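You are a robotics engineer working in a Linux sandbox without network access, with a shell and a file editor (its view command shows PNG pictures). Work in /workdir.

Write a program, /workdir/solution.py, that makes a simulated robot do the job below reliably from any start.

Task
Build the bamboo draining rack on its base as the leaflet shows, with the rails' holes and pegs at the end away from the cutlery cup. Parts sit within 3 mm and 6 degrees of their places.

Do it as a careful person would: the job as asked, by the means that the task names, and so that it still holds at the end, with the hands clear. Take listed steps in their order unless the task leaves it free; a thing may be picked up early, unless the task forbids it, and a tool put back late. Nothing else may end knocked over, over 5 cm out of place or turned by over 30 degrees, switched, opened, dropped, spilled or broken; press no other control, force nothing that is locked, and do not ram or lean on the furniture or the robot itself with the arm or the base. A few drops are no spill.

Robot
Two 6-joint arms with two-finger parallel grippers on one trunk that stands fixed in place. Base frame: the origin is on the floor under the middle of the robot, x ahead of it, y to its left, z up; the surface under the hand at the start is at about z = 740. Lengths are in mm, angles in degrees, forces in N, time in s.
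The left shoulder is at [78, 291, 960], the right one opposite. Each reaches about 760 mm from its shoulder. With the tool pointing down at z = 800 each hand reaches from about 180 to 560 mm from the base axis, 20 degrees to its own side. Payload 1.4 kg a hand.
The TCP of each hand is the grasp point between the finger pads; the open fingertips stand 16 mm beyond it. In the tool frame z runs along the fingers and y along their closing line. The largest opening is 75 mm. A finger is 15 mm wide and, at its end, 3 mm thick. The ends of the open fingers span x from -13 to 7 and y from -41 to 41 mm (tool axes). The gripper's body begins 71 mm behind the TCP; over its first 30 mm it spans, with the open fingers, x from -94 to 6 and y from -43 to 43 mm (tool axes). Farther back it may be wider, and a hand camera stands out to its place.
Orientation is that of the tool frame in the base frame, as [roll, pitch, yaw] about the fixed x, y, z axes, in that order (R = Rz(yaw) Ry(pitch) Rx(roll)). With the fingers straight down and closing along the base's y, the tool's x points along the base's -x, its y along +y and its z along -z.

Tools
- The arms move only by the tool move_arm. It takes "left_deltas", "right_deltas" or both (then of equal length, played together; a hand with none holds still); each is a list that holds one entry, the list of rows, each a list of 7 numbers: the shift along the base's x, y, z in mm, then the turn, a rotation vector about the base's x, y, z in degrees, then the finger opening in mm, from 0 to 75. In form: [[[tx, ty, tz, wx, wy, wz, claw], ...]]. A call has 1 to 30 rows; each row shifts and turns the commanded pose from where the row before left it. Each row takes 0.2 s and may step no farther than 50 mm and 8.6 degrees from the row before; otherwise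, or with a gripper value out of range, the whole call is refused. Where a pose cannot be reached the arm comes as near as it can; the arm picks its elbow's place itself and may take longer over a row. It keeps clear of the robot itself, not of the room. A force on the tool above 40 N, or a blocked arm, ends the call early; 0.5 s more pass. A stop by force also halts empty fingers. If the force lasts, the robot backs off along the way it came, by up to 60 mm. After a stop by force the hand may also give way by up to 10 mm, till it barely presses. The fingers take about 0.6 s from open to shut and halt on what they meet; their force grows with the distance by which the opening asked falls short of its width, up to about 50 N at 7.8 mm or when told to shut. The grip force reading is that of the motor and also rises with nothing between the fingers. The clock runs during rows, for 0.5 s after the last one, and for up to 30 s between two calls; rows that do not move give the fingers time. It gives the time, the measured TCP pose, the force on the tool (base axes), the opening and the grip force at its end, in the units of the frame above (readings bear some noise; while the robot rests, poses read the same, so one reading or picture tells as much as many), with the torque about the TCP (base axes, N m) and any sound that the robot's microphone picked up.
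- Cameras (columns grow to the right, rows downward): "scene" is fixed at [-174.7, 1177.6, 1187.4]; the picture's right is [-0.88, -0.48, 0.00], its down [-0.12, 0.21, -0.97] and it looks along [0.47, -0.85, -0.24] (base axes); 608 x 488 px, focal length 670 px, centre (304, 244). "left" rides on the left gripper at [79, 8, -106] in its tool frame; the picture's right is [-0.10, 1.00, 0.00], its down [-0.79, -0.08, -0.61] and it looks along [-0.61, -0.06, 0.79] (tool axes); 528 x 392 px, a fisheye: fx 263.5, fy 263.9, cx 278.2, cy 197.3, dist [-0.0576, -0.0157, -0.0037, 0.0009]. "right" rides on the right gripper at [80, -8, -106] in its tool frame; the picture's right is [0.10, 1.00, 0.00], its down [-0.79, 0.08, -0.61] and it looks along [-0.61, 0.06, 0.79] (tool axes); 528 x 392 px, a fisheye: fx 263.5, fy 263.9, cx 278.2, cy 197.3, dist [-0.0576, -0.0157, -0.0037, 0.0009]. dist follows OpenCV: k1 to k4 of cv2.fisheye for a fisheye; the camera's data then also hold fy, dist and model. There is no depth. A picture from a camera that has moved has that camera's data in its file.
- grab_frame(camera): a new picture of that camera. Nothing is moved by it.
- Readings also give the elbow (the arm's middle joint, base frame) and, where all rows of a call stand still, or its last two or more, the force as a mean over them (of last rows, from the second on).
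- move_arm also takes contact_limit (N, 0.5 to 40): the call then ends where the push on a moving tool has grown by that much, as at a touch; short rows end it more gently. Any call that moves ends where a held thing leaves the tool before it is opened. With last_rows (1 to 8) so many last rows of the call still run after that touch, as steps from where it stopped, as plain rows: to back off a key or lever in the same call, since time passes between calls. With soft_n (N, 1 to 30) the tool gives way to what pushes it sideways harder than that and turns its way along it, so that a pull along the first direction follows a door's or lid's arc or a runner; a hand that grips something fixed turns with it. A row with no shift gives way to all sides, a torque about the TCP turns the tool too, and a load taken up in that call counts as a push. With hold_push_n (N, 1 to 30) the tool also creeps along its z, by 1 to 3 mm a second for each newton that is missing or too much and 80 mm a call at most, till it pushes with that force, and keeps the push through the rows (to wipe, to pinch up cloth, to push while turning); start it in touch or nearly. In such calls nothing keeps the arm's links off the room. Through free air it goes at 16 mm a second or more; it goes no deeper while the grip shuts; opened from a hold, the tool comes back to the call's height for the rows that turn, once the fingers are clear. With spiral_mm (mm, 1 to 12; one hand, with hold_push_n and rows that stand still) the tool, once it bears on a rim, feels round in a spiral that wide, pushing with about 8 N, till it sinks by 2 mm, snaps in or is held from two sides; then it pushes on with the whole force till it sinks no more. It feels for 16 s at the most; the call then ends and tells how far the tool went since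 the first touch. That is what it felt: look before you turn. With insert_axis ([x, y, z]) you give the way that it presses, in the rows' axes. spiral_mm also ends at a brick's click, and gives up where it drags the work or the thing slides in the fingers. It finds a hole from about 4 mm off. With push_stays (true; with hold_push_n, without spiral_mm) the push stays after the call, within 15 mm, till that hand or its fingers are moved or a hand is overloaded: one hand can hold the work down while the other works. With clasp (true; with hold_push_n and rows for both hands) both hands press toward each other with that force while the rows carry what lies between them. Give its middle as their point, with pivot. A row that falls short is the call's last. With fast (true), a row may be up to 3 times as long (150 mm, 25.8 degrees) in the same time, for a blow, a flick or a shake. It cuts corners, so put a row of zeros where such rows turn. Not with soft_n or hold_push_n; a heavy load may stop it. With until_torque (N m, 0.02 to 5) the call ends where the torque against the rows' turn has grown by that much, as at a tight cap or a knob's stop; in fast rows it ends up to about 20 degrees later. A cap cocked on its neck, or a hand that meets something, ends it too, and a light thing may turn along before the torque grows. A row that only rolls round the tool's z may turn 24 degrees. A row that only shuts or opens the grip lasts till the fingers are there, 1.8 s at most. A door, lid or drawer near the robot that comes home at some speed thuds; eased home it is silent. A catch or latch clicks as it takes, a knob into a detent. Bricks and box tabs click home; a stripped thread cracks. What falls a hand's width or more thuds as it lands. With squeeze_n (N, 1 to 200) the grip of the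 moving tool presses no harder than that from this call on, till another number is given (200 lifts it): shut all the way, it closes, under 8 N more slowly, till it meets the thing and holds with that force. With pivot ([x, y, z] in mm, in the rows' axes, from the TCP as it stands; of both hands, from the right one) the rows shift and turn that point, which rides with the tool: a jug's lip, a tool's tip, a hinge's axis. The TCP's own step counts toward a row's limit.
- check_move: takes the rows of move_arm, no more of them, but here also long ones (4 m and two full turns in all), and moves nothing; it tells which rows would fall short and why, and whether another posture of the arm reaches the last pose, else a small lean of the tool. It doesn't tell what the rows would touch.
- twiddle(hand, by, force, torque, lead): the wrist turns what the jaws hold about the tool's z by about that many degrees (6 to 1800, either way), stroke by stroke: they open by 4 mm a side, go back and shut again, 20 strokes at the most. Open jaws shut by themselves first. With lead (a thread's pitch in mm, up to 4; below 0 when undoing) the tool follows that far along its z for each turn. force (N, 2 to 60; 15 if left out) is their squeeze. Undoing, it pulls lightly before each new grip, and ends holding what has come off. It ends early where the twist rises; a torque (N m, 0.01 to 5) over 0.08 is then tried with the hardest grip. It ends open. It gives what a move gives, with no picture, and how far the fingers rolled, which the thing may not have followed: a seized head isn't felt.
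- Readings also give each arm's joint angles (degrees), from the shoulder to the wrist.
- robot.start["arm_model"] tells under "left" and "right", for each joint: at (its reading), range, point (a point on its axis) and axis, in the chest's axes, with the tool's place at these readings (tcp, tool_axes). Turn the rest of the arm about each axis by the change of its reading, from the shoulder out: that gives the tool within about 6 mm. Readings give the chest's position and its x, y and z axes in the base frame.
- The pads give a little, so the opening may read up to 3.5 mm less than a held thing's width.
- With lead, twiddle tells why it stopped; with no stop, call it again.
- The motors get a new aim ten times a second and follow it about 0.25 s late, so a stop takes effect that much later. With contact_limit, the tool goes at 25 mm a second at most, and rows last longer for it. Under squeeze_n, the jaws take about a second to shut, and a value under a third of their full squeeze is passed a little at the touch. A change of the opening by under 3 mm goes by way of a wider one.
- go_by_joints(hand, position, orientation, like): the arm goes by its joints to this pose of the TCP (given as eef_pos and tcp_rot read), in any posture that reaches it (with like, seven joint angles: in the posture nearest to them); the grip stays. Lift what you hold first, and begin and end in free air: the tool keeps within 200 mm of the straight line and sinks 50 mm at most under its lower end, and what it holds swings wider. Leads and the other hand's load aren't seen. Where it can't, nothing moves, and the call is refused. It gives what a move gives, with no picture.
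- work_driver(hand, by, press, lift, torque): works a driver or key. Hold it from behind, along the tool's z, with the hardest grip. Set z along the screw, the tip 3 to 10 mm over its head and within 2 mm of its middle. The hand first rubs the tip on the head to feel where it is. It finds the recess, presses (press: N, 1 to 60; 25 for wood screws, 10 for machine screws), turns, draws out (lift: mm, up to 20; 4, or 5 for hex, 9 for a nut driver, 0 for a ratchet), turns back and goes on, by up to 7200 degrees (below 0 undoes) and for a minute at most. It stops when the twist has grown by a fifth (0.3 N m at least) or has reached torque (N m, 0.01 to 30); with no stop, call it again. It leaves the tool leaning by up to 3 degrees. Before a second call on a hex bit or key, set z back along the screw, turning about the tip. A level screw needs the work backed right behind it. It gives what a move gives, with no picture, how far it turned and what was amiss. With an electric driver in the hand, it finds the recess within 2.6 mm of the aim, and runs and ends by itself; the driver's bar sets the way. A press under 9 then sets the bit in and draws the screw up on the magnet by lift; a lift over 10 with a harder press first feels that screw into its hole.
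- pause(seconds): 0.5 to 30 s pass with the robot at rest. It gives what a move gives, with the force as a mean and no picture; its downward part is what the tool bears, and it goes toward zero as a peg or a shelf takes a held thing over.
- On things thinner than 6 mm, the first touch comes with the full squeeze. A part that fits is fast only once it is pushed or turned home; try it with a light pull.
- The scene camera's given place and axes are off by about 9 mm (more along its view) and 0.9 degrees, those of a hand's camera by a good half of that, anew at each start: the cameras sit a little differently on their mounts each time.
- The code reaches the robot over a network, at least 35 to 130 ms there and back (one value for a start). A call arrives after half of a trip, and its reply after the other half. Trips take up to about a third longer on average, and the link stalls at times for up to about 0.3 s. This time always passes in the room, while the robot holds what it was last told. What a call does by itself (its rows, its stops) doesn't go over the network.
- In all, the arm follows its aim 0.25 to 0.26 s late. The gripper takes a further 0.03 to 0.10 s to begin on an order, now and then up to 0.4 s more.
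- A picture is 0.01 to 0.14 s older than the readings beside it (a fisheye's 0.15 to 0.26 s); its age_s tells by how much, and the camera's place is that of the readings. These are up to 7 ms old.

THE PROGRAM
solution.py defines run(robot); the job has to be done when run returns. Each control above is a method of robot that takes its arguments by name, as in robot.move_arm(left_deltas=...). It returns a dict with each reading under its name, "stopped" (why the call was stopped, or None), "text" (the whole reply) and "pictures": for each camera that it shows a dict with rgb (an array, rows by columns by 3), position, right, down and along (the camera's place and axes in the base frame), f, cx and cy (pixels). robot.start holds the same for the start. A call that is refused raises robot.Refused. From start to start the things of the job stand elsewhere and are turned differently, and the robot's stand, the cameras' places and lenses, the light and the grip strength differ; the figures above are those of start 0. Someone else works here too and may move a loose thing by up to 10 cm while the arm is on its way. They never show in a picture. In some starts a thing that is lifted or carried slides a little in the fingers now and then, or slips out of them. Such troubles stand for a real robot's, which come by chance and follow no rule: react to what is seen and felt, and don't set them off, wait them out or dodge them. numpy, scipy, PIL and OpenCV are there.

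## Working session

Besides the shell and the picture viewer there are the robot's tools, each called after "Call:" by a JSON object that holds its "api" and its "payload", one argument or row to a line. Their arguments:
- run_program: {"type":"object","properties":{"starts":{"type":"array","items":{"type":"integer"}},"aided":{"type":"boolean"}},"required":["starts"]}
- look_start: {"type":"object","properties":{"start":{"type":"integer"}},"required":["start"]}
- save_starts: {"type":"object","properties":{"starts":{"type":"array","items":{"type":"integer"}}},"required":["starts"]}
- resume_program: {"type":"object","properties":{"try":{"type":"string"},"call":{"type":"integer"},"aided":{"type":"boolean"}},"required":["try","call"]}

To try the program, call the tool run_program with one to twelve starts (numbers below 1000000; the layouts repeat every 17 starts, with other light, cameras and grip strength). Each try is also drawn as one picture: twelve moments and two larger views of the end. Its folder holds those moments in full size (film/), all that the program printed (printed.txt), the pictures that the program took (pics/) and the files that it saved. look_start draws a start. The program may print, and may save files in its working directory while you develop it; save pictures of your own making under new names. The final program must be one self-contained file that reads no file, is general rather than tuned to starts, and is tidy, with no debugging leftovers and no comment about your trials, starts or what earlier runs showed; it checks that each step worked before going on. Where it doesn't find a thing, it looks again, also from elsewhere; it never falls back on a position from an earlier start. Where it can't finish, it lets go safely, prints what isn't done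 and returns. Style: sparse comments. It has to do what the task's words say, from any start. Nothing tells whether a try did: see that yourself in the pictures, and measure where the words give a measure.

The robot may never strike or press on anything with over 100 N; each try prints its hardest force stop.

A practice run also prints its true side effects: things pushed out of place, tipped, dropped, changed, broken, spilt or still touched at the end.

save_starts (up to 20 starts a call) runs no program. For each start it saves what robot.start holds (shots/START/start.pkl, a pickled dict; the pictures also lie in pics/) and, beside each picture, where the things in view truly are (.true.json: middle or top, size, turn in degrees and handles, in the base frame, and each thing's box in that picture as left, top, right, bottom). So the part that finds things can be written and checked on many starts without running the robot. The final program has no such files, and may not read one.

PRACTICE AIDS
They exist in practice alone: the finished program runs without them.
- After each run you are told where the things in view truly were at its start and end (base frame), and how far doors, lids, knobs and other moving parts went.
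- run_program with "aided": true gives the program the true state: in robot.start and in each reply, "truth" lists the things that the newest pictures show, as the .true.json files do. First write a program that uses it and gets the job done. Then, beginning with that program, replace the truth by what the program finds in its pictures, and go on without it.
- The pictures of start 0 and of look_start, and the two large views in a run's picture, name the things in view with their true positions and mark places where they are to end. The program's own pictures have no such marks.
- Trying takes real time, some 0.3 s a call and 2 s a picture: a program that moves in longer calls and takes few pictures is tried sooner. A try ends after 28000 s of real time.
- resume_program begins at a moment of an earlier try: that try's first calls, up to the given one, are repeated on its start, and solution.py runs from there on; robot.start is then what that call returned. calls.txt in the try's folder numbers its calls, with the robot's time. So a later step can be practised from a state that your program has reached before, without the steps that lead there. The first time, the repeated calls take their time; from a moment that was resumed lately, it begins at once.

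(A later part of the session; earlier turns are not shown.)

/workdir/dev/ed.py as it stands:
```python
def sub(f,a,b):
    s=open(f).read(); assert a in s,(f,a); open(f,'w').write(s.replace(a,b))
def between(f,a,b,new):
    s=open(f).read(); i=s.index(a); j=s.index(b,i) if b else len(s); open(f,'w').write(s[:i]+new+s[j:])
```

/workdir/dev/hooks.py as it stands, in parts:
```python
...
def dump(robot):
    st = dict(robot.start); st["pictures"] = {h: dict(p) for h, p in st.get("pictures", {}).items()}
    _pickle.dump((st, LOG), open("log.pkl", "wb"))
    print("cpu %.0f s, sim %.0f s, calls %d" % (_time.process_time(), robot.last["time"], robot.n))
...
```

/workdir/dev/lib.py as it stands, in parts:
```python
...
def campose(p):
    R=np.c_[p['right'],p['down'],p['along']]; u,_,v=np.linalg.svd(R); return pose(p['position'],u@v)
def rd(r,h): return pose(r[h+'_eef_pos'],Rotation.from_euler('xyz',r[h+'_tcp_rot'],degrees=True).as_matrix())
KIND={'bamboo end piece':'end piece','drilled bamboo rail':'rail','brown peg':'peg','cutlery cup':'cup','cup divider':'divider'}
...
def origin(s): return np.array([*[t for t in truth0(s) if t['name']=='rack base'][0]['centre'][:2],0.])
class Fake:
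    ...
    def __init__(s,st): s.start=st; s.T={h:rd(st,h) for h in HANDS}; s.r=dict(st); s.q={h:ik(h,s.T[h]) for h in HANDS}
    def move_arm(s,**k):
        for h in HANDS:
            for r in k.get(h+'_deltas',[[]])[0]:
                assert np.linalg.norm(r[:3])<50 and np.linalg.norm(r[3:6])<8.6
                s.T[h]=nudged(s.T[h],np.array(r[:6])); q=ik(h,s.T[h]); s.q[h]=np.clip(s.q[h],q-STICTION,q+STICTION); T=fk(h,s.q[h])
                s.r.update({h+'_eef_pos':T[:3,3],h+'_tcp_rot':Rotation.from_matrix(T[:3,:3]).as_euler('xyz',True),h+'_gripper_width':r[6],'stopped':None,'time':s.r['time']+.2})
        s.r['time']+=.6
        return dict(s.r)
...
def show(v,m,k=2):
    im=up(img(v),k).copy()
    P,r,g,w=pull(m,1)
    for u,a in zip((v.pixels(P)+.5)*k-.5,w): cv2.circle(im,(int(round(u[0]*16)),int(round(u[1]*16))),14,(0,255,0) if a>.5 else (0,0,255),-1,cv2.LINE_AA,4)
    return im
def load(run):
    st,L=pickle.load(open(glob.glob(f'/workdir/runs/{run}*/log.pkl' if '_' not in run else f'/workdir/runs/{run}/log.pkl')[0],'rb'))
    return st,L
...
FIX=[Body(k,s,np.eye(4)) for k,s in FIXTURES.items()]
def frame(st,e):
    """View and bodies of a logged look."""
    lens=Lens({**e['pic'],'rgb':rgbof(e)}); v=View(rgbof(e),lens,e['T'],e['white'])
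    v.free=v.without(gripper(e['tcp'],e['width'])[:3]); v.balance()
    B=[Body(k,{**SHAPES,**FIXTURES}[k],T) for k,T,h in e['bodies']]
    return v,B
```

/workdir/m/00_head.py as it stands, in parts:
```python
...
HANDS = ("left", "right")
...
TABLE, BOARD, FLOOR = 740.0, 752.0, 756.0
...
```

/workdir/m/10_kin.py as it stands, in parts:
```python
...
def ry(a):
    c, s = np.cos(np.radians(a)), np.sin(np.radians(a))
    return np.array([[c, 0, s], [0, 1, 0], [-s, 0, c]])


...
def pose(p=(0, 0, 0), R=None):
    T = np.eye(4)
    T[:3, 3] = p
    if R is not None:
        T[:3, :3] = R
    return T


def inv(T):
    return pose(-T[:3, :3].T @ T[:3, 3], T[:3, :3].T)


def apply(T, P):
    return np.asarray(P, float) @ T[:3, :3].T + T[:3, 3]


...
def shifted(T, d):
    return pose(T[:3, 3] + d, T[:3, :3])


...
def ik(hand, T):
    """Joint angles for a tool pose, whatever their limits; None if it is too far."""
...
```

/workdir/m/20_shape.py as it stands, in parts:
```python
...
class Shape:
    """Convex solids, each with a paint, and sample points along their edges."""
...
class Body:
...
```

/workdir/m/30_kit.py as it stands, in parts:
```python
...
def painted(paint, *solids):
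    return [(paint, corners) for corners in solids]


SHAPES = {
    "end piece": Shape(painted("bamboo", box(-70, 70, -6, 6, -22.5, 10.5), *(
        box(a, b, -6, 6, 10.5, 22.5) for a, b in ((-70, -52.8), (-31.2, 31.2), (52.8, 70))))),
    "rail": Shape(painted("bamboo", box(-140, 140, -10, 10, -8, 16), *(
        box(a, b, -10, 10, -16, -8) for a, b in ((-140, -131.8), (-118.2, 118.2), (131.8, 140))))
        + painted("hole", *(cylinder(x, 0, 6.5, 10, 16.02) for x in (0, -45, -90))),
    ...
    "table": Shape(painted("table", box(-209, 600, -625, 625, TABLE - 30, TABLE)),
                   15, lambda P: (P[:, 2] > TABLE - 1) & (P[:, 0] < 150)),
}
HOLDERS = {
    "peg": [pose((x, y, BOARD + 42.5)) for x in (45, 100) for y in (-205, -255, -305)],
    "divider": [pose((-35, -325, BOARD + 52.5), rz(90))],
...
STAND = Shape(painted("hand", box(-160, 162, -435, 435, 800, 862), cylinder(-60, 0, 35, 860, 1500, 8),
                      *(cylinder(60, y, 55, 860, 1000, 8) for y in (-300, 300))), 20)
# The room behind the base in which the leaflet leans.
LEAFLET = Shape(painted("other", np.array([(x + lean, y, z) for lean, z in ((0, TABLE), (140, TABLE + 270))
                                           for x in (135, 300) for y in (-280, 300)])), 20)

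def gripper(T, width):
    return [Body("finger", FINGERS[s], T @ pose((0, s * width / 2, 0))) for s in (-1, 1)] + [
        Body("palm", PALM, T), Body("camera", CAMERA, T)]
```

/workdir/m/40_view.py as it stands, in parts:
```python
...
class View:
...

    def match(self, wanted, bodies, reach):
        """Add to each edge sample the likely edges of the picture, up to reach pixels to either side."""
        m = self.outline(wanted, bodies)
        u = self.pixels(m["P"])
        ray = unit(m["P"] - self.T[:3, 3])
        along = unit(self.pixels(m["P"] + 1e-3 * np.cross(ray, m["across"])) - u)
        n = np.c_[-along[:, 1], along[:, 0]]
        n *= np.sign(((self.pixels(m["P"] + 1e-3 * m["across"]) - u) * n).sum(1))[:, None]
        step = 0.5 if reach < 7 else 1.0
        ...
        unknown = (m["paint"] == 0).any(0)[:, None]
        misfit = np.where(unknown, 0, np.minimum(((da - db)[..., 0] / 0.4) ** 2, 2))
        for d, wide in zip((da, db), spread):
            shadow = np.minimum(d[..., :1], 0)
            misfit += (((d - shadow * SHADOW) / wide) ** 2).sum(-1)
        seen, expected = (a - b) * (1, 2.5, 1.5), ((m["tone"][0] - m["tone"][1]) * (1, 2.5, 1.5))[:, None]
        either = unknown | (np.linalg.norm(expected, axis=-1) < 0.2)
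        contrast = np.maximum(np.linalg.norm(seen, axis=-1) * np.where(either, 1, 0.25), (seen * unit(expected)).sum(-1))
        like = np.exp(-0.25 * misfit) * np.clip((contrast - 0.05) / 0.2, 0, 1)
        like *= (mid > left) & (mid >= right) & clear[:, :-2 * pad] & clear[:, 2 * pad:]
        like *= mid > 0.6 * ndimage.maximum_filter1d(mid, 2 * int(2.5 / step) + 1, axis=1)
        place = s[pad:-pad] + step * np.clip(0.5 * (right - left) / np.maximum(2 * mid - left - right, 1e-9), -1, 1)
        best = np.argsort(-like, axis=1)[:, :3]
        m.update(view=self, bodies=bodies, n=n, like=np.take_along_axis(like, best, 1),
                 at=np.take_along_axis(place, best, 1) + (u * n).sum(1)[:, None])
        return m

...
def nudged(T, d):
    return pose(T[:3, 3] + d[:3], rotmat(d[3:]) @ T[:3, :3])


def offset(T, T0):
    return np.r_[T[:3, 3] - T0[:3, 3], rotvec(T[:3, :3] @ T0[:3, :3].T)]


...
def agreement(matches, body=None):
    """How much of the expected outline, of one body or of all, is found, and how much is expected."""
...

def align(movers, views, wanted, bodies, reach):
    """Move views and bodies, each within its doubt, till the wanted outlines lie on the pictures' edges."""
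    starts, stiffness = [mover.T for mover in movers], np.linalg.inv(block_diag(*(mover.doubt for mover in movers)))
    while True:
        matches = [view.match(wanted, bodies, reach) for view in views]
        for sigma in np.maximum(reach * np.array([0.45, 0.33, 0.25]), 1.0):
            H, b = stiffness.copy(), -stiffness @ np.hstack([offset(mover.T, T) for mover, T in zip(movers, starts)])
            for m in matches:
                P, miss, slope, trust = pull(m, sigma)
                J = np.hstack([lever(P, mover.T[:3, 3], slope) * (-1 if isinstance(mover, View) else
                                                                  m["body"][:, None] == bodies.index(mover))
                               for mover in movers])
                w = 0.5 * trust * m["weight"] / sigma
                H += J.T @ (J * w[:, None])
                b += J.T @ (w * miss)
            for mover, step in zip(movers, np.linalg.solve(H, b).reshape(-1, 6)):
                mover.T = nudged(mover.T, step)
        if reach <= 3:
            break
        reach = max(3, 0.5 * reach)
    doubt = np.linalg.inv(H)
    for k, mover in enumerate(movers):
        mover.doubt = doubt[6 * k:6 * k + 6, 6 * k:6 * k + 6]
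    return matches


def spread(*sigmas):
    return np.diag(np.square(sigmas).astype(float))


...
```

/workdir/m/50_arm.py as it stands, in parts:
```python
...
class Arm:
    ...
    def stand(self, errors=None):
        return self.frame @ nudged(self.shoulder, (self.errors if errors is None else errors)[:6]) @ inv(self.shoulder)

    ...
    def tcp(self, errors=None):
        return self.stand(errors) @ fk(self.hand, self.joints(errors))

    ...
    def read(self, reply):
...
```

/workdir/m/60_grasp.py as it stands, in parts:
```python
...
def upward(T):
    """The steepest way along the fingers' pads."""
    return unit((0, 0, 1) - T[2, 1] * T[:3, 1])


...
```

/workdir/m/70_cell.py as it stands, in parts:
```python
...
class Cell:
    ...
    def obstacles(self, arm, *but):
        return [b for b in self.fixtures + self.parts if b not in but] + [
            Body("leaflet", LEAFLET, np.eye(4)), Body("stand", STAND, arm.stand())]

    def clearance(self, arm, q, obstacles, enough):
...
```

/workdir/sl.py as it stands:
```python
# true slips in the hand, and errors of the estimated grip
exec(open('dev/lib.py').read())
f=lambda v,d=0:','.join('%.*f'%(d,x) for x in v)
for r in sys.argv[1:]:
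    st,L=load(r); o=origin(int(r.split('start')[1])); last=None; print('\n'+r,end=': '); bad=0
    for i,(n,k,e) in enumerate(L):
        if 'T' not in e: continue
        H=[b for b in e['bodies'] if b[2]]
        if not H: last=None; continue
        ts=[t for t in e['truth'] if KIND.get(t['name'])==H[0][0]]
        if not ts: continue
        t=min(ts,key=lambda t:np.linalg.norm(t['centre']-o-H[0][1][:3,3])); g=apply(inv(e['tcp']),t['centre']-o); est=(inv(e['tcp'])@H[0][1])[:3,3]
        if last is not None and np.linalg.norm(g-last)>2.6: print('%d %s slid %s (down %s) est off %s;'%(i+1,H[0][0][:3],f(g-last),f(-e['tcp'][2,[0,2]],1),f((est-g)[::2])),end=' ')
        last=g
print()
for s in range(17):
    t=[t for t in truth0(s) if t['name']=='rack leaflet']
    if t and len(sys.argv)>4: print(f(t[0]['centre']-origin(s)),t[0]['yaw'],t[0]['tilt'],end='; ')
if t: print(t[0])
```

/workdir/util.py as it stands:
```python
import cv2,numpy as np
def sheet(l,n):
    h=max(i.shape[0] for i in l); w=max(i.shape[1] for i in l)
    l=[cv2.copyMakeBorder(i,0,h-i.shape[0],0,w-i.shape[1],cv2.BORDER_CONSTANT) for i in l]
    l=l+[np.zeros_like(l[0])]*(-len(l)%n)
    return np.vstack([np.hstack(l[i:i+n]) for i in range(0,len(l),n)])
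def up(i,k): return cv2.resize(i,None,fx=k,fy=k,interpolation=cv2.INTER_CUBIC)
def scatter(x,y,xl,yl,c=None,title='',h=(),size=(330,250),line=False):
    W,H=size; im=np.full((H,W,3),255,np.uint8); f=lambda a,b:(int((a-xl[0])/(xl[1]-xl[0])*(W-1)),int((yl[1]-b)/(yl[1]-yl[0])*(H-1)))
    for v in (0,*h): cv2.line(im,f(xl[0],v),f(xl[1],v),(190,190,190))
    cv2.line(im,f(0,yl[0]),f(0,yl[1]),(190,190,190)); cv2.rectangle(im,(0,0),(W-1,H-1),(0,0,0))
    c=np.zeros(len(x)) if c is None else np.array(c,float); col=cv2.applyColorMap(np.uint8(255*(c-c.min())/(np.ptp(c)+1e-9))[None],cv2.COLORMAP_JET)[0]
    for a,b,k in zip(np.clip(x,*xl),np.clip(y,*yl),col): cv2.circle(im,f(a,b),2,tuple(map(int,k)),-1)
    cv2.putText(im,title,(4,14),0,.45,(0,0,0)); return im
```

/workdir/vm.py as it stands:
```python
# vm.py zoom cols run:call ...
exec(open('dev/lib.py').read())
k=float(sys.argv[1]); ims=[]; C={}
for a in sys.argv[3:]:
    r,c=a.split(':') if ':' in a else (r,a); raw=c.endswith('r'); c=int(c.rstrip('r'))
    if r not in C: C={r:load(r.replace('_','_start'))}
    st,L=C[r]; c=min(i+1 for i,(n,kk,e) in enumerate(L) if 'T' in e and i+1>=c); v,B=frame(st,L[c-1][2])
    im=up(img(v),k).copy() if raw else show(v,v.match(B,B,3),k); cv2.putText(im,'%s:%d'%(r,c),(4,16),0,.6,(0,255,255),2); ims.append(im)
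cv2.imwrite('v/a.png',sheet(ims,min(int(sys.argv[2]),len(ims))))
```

View /workdir/v/a.png

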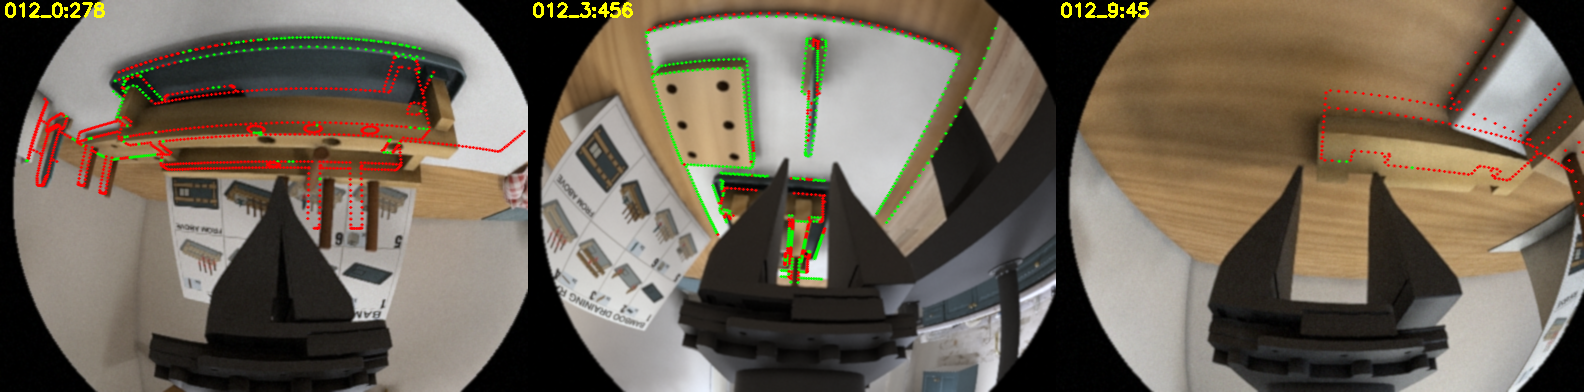

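```bash
cd /workdir && cat > t16.py <<'E'
exec(open('dev/lib.py').read())
st,L=load('012_start9')
for i in (43,44,45,69,70,71):
    n,k,e=L[i-1]
    if n=='move_arm': print(i,len(k['right_deltas'][0]),e['time'],e['right_eef_pos'],e['right_tcp_rot'],offset(e['got'],e['want']),e['right_joint angles'],e['right_ft_force']); print(e['text'][:200].replace('\n',' '))
    else: print(i,e['pic']['position'],e['pic'].get('age_s'),e['fit'],offset(e['tcp'],L[i-2][2]['got']))
E
python t16.py
```

```text
43 [367.5 -57.1 918.5] 0.227 0.639701607816023 [-0.25  0.62 -0.07  0.1   0.06  0.07]
44 17 80.2 [655.7, -346.3, 790.3] [-176.4, 31.7, -171.4] [-7.04  0.04 -8.96  0.08  1.87 -0.34] [-4.6, 65.8, 0.0, 49.6, 32.9, 86.6, -11.2] [17.0, -0.6, -2.9]
time: 80.2 left_eef_pos: [295.5, 386.2, 989.4] left_tcp_rot: [-178.9, 2.4, -160.2] left_ft_force: [1.9, 1.1, 0.9] left_torque: [-0.03, 0.04, -0.02] left_gripper_width: 0.0 left_gripper_force: 41.1 lef
45 [ 532.8 -365.7  839.1] 0.237 0.029166394585849215 [0. 0. 0. 0. 0. 0.]
69 9 121.5 [665.5, -345.2, 801.3] [-175.6, 34.2, -170.2] [ 2.99  1.76  2.75 -0.21 -0.73  0.15] [-4.4, 65.1, 0.0, 49.3, 31.3, 86.4, -11.8] [-13.7, 1.6, 0.6]
time: 121.5 left_eef_pos: [297.1, 387.0, 990.9] left_tcp_rot: [-178.9, 2.3, -160.1] left_ft_force: [2.9, 2.1, 1.8] left_torque: [-0.02, 0.05, -0.05] left_gripper_width: 0.0 left_gripper_force: 41.2 le
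70 [ 540.7 -366.4  845.1] 0.257 0.5395406369796953 [-0.61  0.81  0.03  0.09  0.11  0.04]
71 7 123.7 [661.1, -346.9, 766.8] [-175.9, 33.4, -170.1] [-2.05  0.64 -1.35 -0.05  0.14  0.16] [-4.6, 67.6, 0.0, 52.1, 26.9, 86.1, -12.1] [-13.6, 2.4, 3.0]
time: 123.7 left_eef_pos: [297.1, 386.9, 990.9] left_tcp_rot: [-178.9, 2.3, -160.1] left_ft_force: [3.1, 0.9, 1.5] left_torque: [-0.04, 0.08, -0.03] left_gripper_width: 0.0 left_gripper_force: 41.0 le
```

```bash
cd /workdir && cat > t16.py <<'E'
exec(open('dev/lib.py').read())
for r in ('012_start9','012_start3','012_start0'):
    st,L=load(r); M={h:inv(rd(st,h))@campose(st['pictures'][h]) for h in HANDS}; C={h:rd(st,h) for h in HANDS}; out=[]
    for i,(n,k,e) in enumerate(L):
        if n=='move_arm':
            h='left' if 'left_deltas' in k else 'right'; qs=[ik(h,C[h])]; last=e
            for row in k[h+'_deltas'][0]: C[h]=nudged(C[h],np.array(row[:6])); qs.append(ik(h,C[h]))
        elif 'T' in e and 'got' in last and i>24:
            d=np.linalg.norm(offset(campose(e['pic']),rd(last,h)@M[h])[:3]); j=offset(e['tcp'],last['got'])
            if d>.5 or np.linalg.norm(j[:3])>4.5 or e['fit']<.35: print(r[-1],i+1,'moved %.1f jump %.1f fit %.2f'%(d,np.linalg.norm(j[:3]),e['fit']),'miss',offset(last['got'],last['want'])[:3].round(),'last rows',np.abs(np.diff(qs,axis=0))[-6:].max(1).round())
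E
python t16.py | head -40
```

```text
9 26 moved 0.8 jump 2.1 fit 0.64 miss [-1. -1. -4.] last rows [5. 5. 5. 4. 1. 0.]
9 28 moved 1.2 jump 0.9 fit 0.60 miss [-0. -1.  0.] last rows [1. 1. 1. 1. 0. 0.]
9 31 moved 1.2 jump 0.5 fit 0.63 miss [ 0. -2. -1.] last rows [1. 1. 1. 1. 0. 0.]
9 43 moved 0.7 jump 0.7 fit 0.64 miss [-0. -1. -3.] last rows [2. 2. 2. 1. 0. 0.]
9 45 moved 0.3 jump 0.0 fit 0.03 miss [-7.  0. -9.] last rows [ 4. 14. 11.  7.  2.  0.]
9 48 moved 0.9 jump 0.9 fit 0.76 miss [-0.  1. -1.] last rows [7. 7. 7. 5. 2. 0.]
9 50 moved 0.9 jump 1.3 fit 0.55 miss [1. 1. 2.] last rows [8. 8. 8. 5. 2. 0.]
9 53 moved 0.5 jump 1.6 fit 0.64 miss [-0. -2. -1.] last rows [5. 5. 5. 3. 1. 0.]
9 68 moved 0.5 jump 0.5 fit 0.67 miss [ 1.  1. -1.] last rows [5. 5. 5. 4. 1. 0.]
9 70 moved 0.8 jump 1.0 fit 0.54 miss [3. 2. 3.] last rows [5. 5. 5. 3. 1. 0.]
9 72 moved 0.7 jump 0.7 fit 0.51 miss [-2.  1. -1.] last rows [1. 1. 1. 1. 0. 0.]
9 79 moved 0.6 jump 0.7 fit 0.65 miss [-2. -1. -5.] last rows [1. 1. 1. 1. 0. 0.]
9 82 moved 1.4 jump 2.1 fit 0.66 miss [-1. -2. -4.] last rows [7. 6. 6. 4. 1. 0.]
9 84 moved 1.7 jump 3.0 fit 0.68 miss [ 1. -0. -2.] last rows [6. 6. 6. 4. 1. 0.]
9 86 moved 1.4 jump 0.9 fit 0.62 miss [-0. -0. -1.] last rows [3. 3. 3. 2. 1. 0.]
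9 93 moved 559.0 jump 497.7 fit 0.68 miss [2. 0. 1.] last rows [6. 6. 6. 6. 2. 0.]
9 95 moved 0.6 jump 1.2 fit 0.73 miss [-0.  0. -1.] last rows [4. 4. 6. 4. 1. 0.]
9 97 moved 0.5 jump 0.3 fit 0.72 miss [ 2. -1. -0.] last rows [1. 0. 0. 0. 0.]
9 105 moved 0.7 jump 1.0 fit 0.62 miss [-2.  2. -1.] last rows [11. 11.  7.  4.  1.  0.]
9 112 moved 1.5 jump 1.1 fit 0.65 miss [ 0.  2. -2.] last rows [3. 3. 5. 4. 1. 0.]
9 114 moved 1.6 jump 0.2 fit 0.65 miss [ 0.  2. -1.] last rows [1. 1. 1. 0. 0.]
9 120 moved 1.4 jump 0.6 fit 0.63 miss [ 0. -1. -1.] last rows [1. 2. 2. 1. 0. 0.]
9 122 moved 0.6 jump 1.0 fit 0.64 miss [ 1. -4.  1.] last rows [4. 4. 3. 5. 2. 0.]
9 128 moved 0.6 jump 0.8 fit 0.65 miss [ 1.  1. -5.] last rows [1. 1. 1. 1. 0. 0.]
9 131 moved 1.0 jump 0.8 fit 0.53 miss [-1.  4. -4.] last rows [2. 0.]
9 133 moved 1.2 jump 0.4 fit 0.55 miss [-1.  2. -0.] last rows [1. 1. 1. 0. 0.]
9 139 moved 0.9 jump 0.3 fit 0.53 miss [1. 1. 1.] last rows [1. 2. 2. 1. 0. 0.]
9 141 moved 0.5 jump 2.2 fit 0.62 miss [ 0. -1.  2.] last rows [5. 6. 6. 5. 2. 0.]
9 143 moved 0.7 jump 0.2 fit 0.57 miss [1. 1. 3.] last rows [2. 2. 1. 1. 0. 0.]
9 149 moved 0.7 jump 0.5 fit 0.60 miss [-0.  1. -6.] last rows [1. 1. 1. 1. 0. 0.]
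9 151 moved 0.8 jump 0.8 fit 0.64 miss [ 0. -1.  0.] last rows [6. 6. 6. 4. 1. 0.]
9 153 moved 0.6 jump 0.4 fit 0.66 miss [-1.  1. -3.] last rows [2. 3. 3. 2. 1. 0.]
9 158 moved 1.0 jump 0.7 fit 0.65 miss [-3. -0.  0.] last rows [3. 2. 1. 0. 0.]
9 164 moved 0.9 jump 0.3 fit 0.64 miss [-2.  0. -1.] last rows [2. 2. 2. 2. 1. 0.]
9 166 moved 1.1 jump 0.5 fit 0.62 miss [-1.  1. -0.] last rows [9. 9. 9. 6. 2. 0.]
9 171 moved 1.0 jump 0.4 fit 0.56 miss [ 2. -1.  2.] last rows [4. 4. 4. 3. 1. 0.]
9 173 moved 1.1 jump 0.7 fit 0.58 miss [-0. -0.  3.] last rows [8. 8. 8. 5. 2. 0.]
9 175 moved 0.9 jump 1.5 fit 0.65 miss [-1. -1. -1.] last rows [4. 4. 4. 3. 1. 0.]
9 177 moved 0.8 jump 0.6 fit 0.62 miss [ 1. -1.  2.] last rows [1. 1. 1. 1. 0. 0.]
9 180 moved 0.8 jump 0.6 fit 0.66 miss [-1. -0. -3.] last rows [1. 2. 2. 1. 0. 0.]Traceback (most recent call last):
  File "/workdir/t16.py", line 10, in <module>
    if d>.5 or np.linalg.norm(j[:3])>4.5 or e['fit']<.35: print(r[-1],i+1,'moved %.1f jump %.1f fit %.2f'%(d,np.linalg.norm(j[:3]),e['fit']),'miss',offset(last['got'],last['want'])[:3].round(),'last rows',np.abs(np.diff(qs,axis=0))[-6:].max(1).round())
                                                          ~~~~~^^^^^^^^^^^^^^^^^^^^^^^^^^^^^^^^^^^^^^^^^^^^^^^^^^^^^^^^^^^^^^^^^^^^^^^^^^^^^^^^^^^^^^^^^^^^^^^^^^^^^^^^^^^^^^^^^^^^^^^^^^^^^^^^^^^^^^^^^^^^^^^^^^^^^^^^^^^^^^^^^^^^^^^^^^^^^^^^^^^^^^^^^^^^^
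BrokenPipeError: [Errno 32] Broken pipe
```

```bash
cd /workdir
cat > /tmp/e.py <<'E'
exec(open('dev/ed.py').read())
between('m/30_kit.py','# The room behind the base','\n\n\ndef gripper','')
sub('m/30_kit.py','''(P[:, 0] < 150)),
}''','''(P[:, 0] < 150)),
    "leaflet": Shape(painted("other", np.array([(x + lean, y, z) for lean, z in ((0, TABLE), (140, TABLE + 270))
                                                for x in (150, 300) for y in (-280, 300)])), 20, lambda P: P[:, 2] < 0),
}''')
sub('m/70_cell.py','''[
            Body("leaflet", LEAFLET, np.eye(4)), Body("stand", STAND, arm.stand())]''','''[Body("stand", STAND, arm.stand())]''')
sub('m/40_view.py',"def match(self, wanted, bodies, reach):","def match(self, wanted, bodies, reach, strict=0.25):")
sub('m/40_view.py',"np.exp(-0.25 * misfit)","np.exp(-strict * misfit)")
sub('m/40_view.py',"def align(movers, views, wanted, bodies, reach):","def align(movers, views, wanted, bodies, reach, strict=0.25):")
sub('m/40_view.py',"view.match(wanted, bodies, reach)","view.match(wanted, bodies, reach, strict)")
sub('dev/lib.py',"    return v,B\n","    return v,B+[FIX[5]]*all(b.kind!='leaflet' for b in B)\n")
E
python /tmp/e.py; sed -n 72,82p m/30_kit.py
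cat > tg.py <<'E'
# grip fit test: logged held frames, start from the good grip moved by a made-up slide
exec(open('dev/lib.py').read())
if not os.path.exists('/tmp/tg.pkl'):
    F=[]
    for r in ('010_start1','012_start0','012_start3','012_start9','012_start12'):
        st,L=load(r); o=origin(int(r.split('start')[1])); g=None
        for i,(n,k,e) in enumerate(L[:800 if r[2]=='0' else 330]):
            if 'T' not in e: continue
            H=[j for j,b in enumerate(e['bodies']) if b[2]]
            if not H or e['width']>SHAPES[e['bodies'][H[0]][0]].half[1]*2+1 and e['width']<45: g=None; continue
            kind,T,_=e['bodies'][H[0]]; ts=[t for t in e['truth'] if KIND.get(t['name'])==kind]
            if g is None: g=inv(e['tcp'])@T; cnt=0
            T=e['tcp']@g; cnt+=1
            if ts and cnt<4 and min(np.linalg.norm(t['centre']-o-T[:3,3]) for t in ts)<2.8: F.append((r,i+1,e,H[0],T))
    pickle.dump(F,open('/tmp/tg.pkl','wb'))
F=pickle.load(open('/tmp/tg.pkl','rb'))
def fit(v,B,p,tcp,start,strict,tries,bonus):
    J = block_diag(tcp[:3, :3], tcp[:3, :3]); J[:3, 3:] = tcp[:3, :3] @ np.radians(np.cross(np.eye(3), (inv(tcp)@start)[:3, 3])).T; fits=[]
    for drop,size,reach in tries:
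        p.T,p.doubt=shifted(start,-drop*upward(tcp)),J@spread(size,.3,size,.5,size,.5)@J.T
        f,x=agreement(align([p],[v],[p],B,reach,strict)); fits.append((f/x,p.T,x))
    return fits
res=[]
for r,i,e,h,T in F[::int(os.environ.get('K',1))]:
    v,B=frame(None,e); p=B[h]; tcp=e['tcp']; rng=np.random.default_rng(i); row=[]
    for strict in map(float,sys.argv[1:]):
        S=tcp@pose(R=ry(rng.normal()*2.5))@inv(tcp)@shifted(T,rng.uniform(3,9)*upward(tcp)) if not row else S
        row.append([fit(v,B,p,tcp,s,strict,[(0,.6,5),(0,3,10),(5,3,10),(10,3,10),(0,5,24)],0) for s in (T,S)])
    res.append((r,i,p.kind,T,S,row))
pickle.dump((sys.argv[1:],res),open('/tmp/tg2.pkl','wb'))
E
cat > tg2.py <<'E'
exec(open('dev/lib.py').read())
names,res=pickle.load(open('/tmp/tg2.pkl','rb'))
for j,nm in enumerate(names):
  for sel,bonus in (([0,4],.04),([0,1,2,3],.04),([0,1,2,3],.08)):
    print('\n',nm,sel,bonus,end=': ')
    for kind in SHAPES:
        E=[]; foot=(0,0,SHAPES[kind].lo[2])
        for r,i,k,T,S,row in res:
            if k==kind: E.append([np.linalg.norm(apply(max([(f[s][0]+bonus*(s==0),s,f[s][1]) for s in sel])[2],foot)-apply(T,foot)) for f in row[j]]+[row[j][0][0][0]])
        E=np.array(E); print(kind[:3],len(E),'q%.2f'%np.median(E[:,2]),(E[:,:2]>2.5).sum(0),end=' | ')
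E
time python tg.py .25 .08 .02; python tg2.py
```

```text
                      *(cylinder(60, y, 55, 860, 1000, 8) for y in (-300, 300))), 20)



def gripper(T, width):
    return [Body("finger", FINGERS[s], T @ pose((0, s * width / 2, 0))) for s in (-1, 1)] + [
        Body("palm", PALM, T), Body("camera", CAMERA, T)]

 .25 [0, 4] 0.04: end 43 q0.51 [ 2 18] | rai 24 q0.72 [0 2] | peg 63 q0.67 [ 7 34] | cup 7 q0.64 [2 6] | div 3 q0.61 [0 1] | 
 .25 [0, 1, 2, 3] 0.04: end 43 q0.51 [9 9] | rai 24 q0.72 [0 1] | peg 63 q0.67 [ 8 35] | cup 7 q0.64 [2 4] | div 3 q0.61 [0 2] | 
 .25 [0, 1, 2, 3] 0.08: end 43 q0.51 [ 3 13] | rai 24 q0.72 [0 4] | peg 63 q0.67 [ 3 38] | cup 7 q0.64 [1 4] | div 3 q0.61 [0 3] | 
 .08 [0, 4] 0.04: end 43 q0.72 [ 2 17] | rai 24 q0.80 [0 2] | peg 63 q0.79 [ 8 27] | cup 7 q0.72 [4 6] | div 3 q0.81 [0 3] | 
 .08 [0, 1, 2, 3] 0.04: end 43 q0.72 [ 6 13] | rai 24 q0.80 [0 1] | peg 63 q0.79 [ 7 19] | cup 7 q0.72 [4 5] | div 3 q0.81 [0 3] | 
 .08 [0, 1, 2, 3] 0.08: end 43 q0.72 [ 1 15] | rai 24 q0.80 [0 4] | peg 63 q0.79 [ 2 25] | cup 7 q0.72 [4 5] | div 3 q0.81 [0 3] | 
 .02 [0, 4] 0.04: end 43 q0.81 [ 1 12] | rai 24 q0.83 [0 0] | peg 63 q0.83 [11 31] | cup 7 q0.77 [4 6] | div 3 q0.86 [0 3] | 
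 .02 [0, 1, 2, 3] 0.04: end 43 q0.81 [ 6 11] | rai 24 q0.83 [0 0] | peg 63 q0.83 [ 5 15] | cup 7 q0.77 [4 5] | div 3 q0.86 [0 3] | 
 .02 [0, 1, 2, 3] 0.08: end 43 q0.81 [ 2 14] | rai 24 q0.83 [0 2] | peg 63 q0.83 [ 2 18] | cup 7 q0.77 [4 5] | div 3 q0.86 [0 3] | 
real	0m51.524s
user	0m50.822s
sys	0m0.163s
```

```bash
cd /workdir && sed -i '73,74{/^$/d}' m/30_kit.py && python - <<'E'
s=open('/workdir/m/30_kit.py').read().replace(', 20)\n\ndef gripper',', 20)\n\n\ndef gripper'); open('/workdir/m/30_kit.py','w').write(s)
E
cat > t16.py <<'E'
exec(open('dev/lib.py').read())
F={(f[0],f[1]):f for f in pickle.load(open('/tmp/tg.pkl','rb'))}
names,res=pickle.load(open('/tmp/tg2.pkl','rb')); ims=[]; seen={}
for r,i,k,T,S,row in res:
    f=row[2][1]; b=max([(f[s][0]+.04*(s==0),s,f[s][1]) for s in range(4)]); foot=(0,0,SHAPES[k].lo[2]); err=apply(b[2],foot)-apply(T,foot)
    if np.linalg.norm(err)>2.5 and seen.get((k,r),0)<1 and len(ims)<8:
        seen[k,r]=1; _,_,e,h,_=F[r,i]; v,B=frame(None,e); B[h].T=b[2]
        im=show(v,v.match([B[h]],B,3,.02),2)[40:640,356:756].copy(); cv2.putText(im,r+':%d'%i,(4,16),0,.6,(0,255,255),2); ims.append(im)
        print(r,i,offset(b[2],T).round(1),'true q %.2f'%row[2][0][0][0],[round(x[0],2) for x in f])
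cv2.imwrite('v/a.png',sheet(ims,4))
E
python t16.py | sed 's/np.float64//g'
```

```text
010_start1 56 [ 0.3 -0.1  3.1 -2.2  1.1  0.2] true q 0.79 [(0.79), (0.8), (0.79), (0.74), (0.78)]
010_start1 126 [-1.7 -1.7  1.3 -3.   3.1 -0. ] true q 0.74 [(0.63), (0.7), (0.9), (0.9), (0.91)]
010_start1 691 [ 0.  -1.5  5.9 -2.1 -0.1 -0.2] true q 0.89 [(0.86), (0.82), (0.87), (0.89), (0.85)]
012_start0 90 [ 1.  -0.2 -3.4  0.3  1.6  0.1] true q 0.82 [(0.59), (0.58), (0.71), (0.79), (0.57)]
012_start0 161 [-2.7  0.9  6.   1.6  5.   0.1] true q 0.85 [(0.78), (0.82), (0.81), (0.82), (0.81)]
012_start3 32 [ 0.4 -0.8  6.3 -1.3  0.2  0.4] true q 0.69 [(0.7), (0.71), (0.71), (0.72), (0.72)]
012_start3 188 [-1.  -2.   7.2 -3.5  1.9  0. ] true q 0.82 [(0.81), (0.84), (0.84), (0.85), (0.84)]
012_start3 241 [ 0.1 -3.1  2.5 -1.1 -0.1 -0.2] true q 0.69 [(0.5), (0.73), (0.71), (0.72), (0.7)]
```

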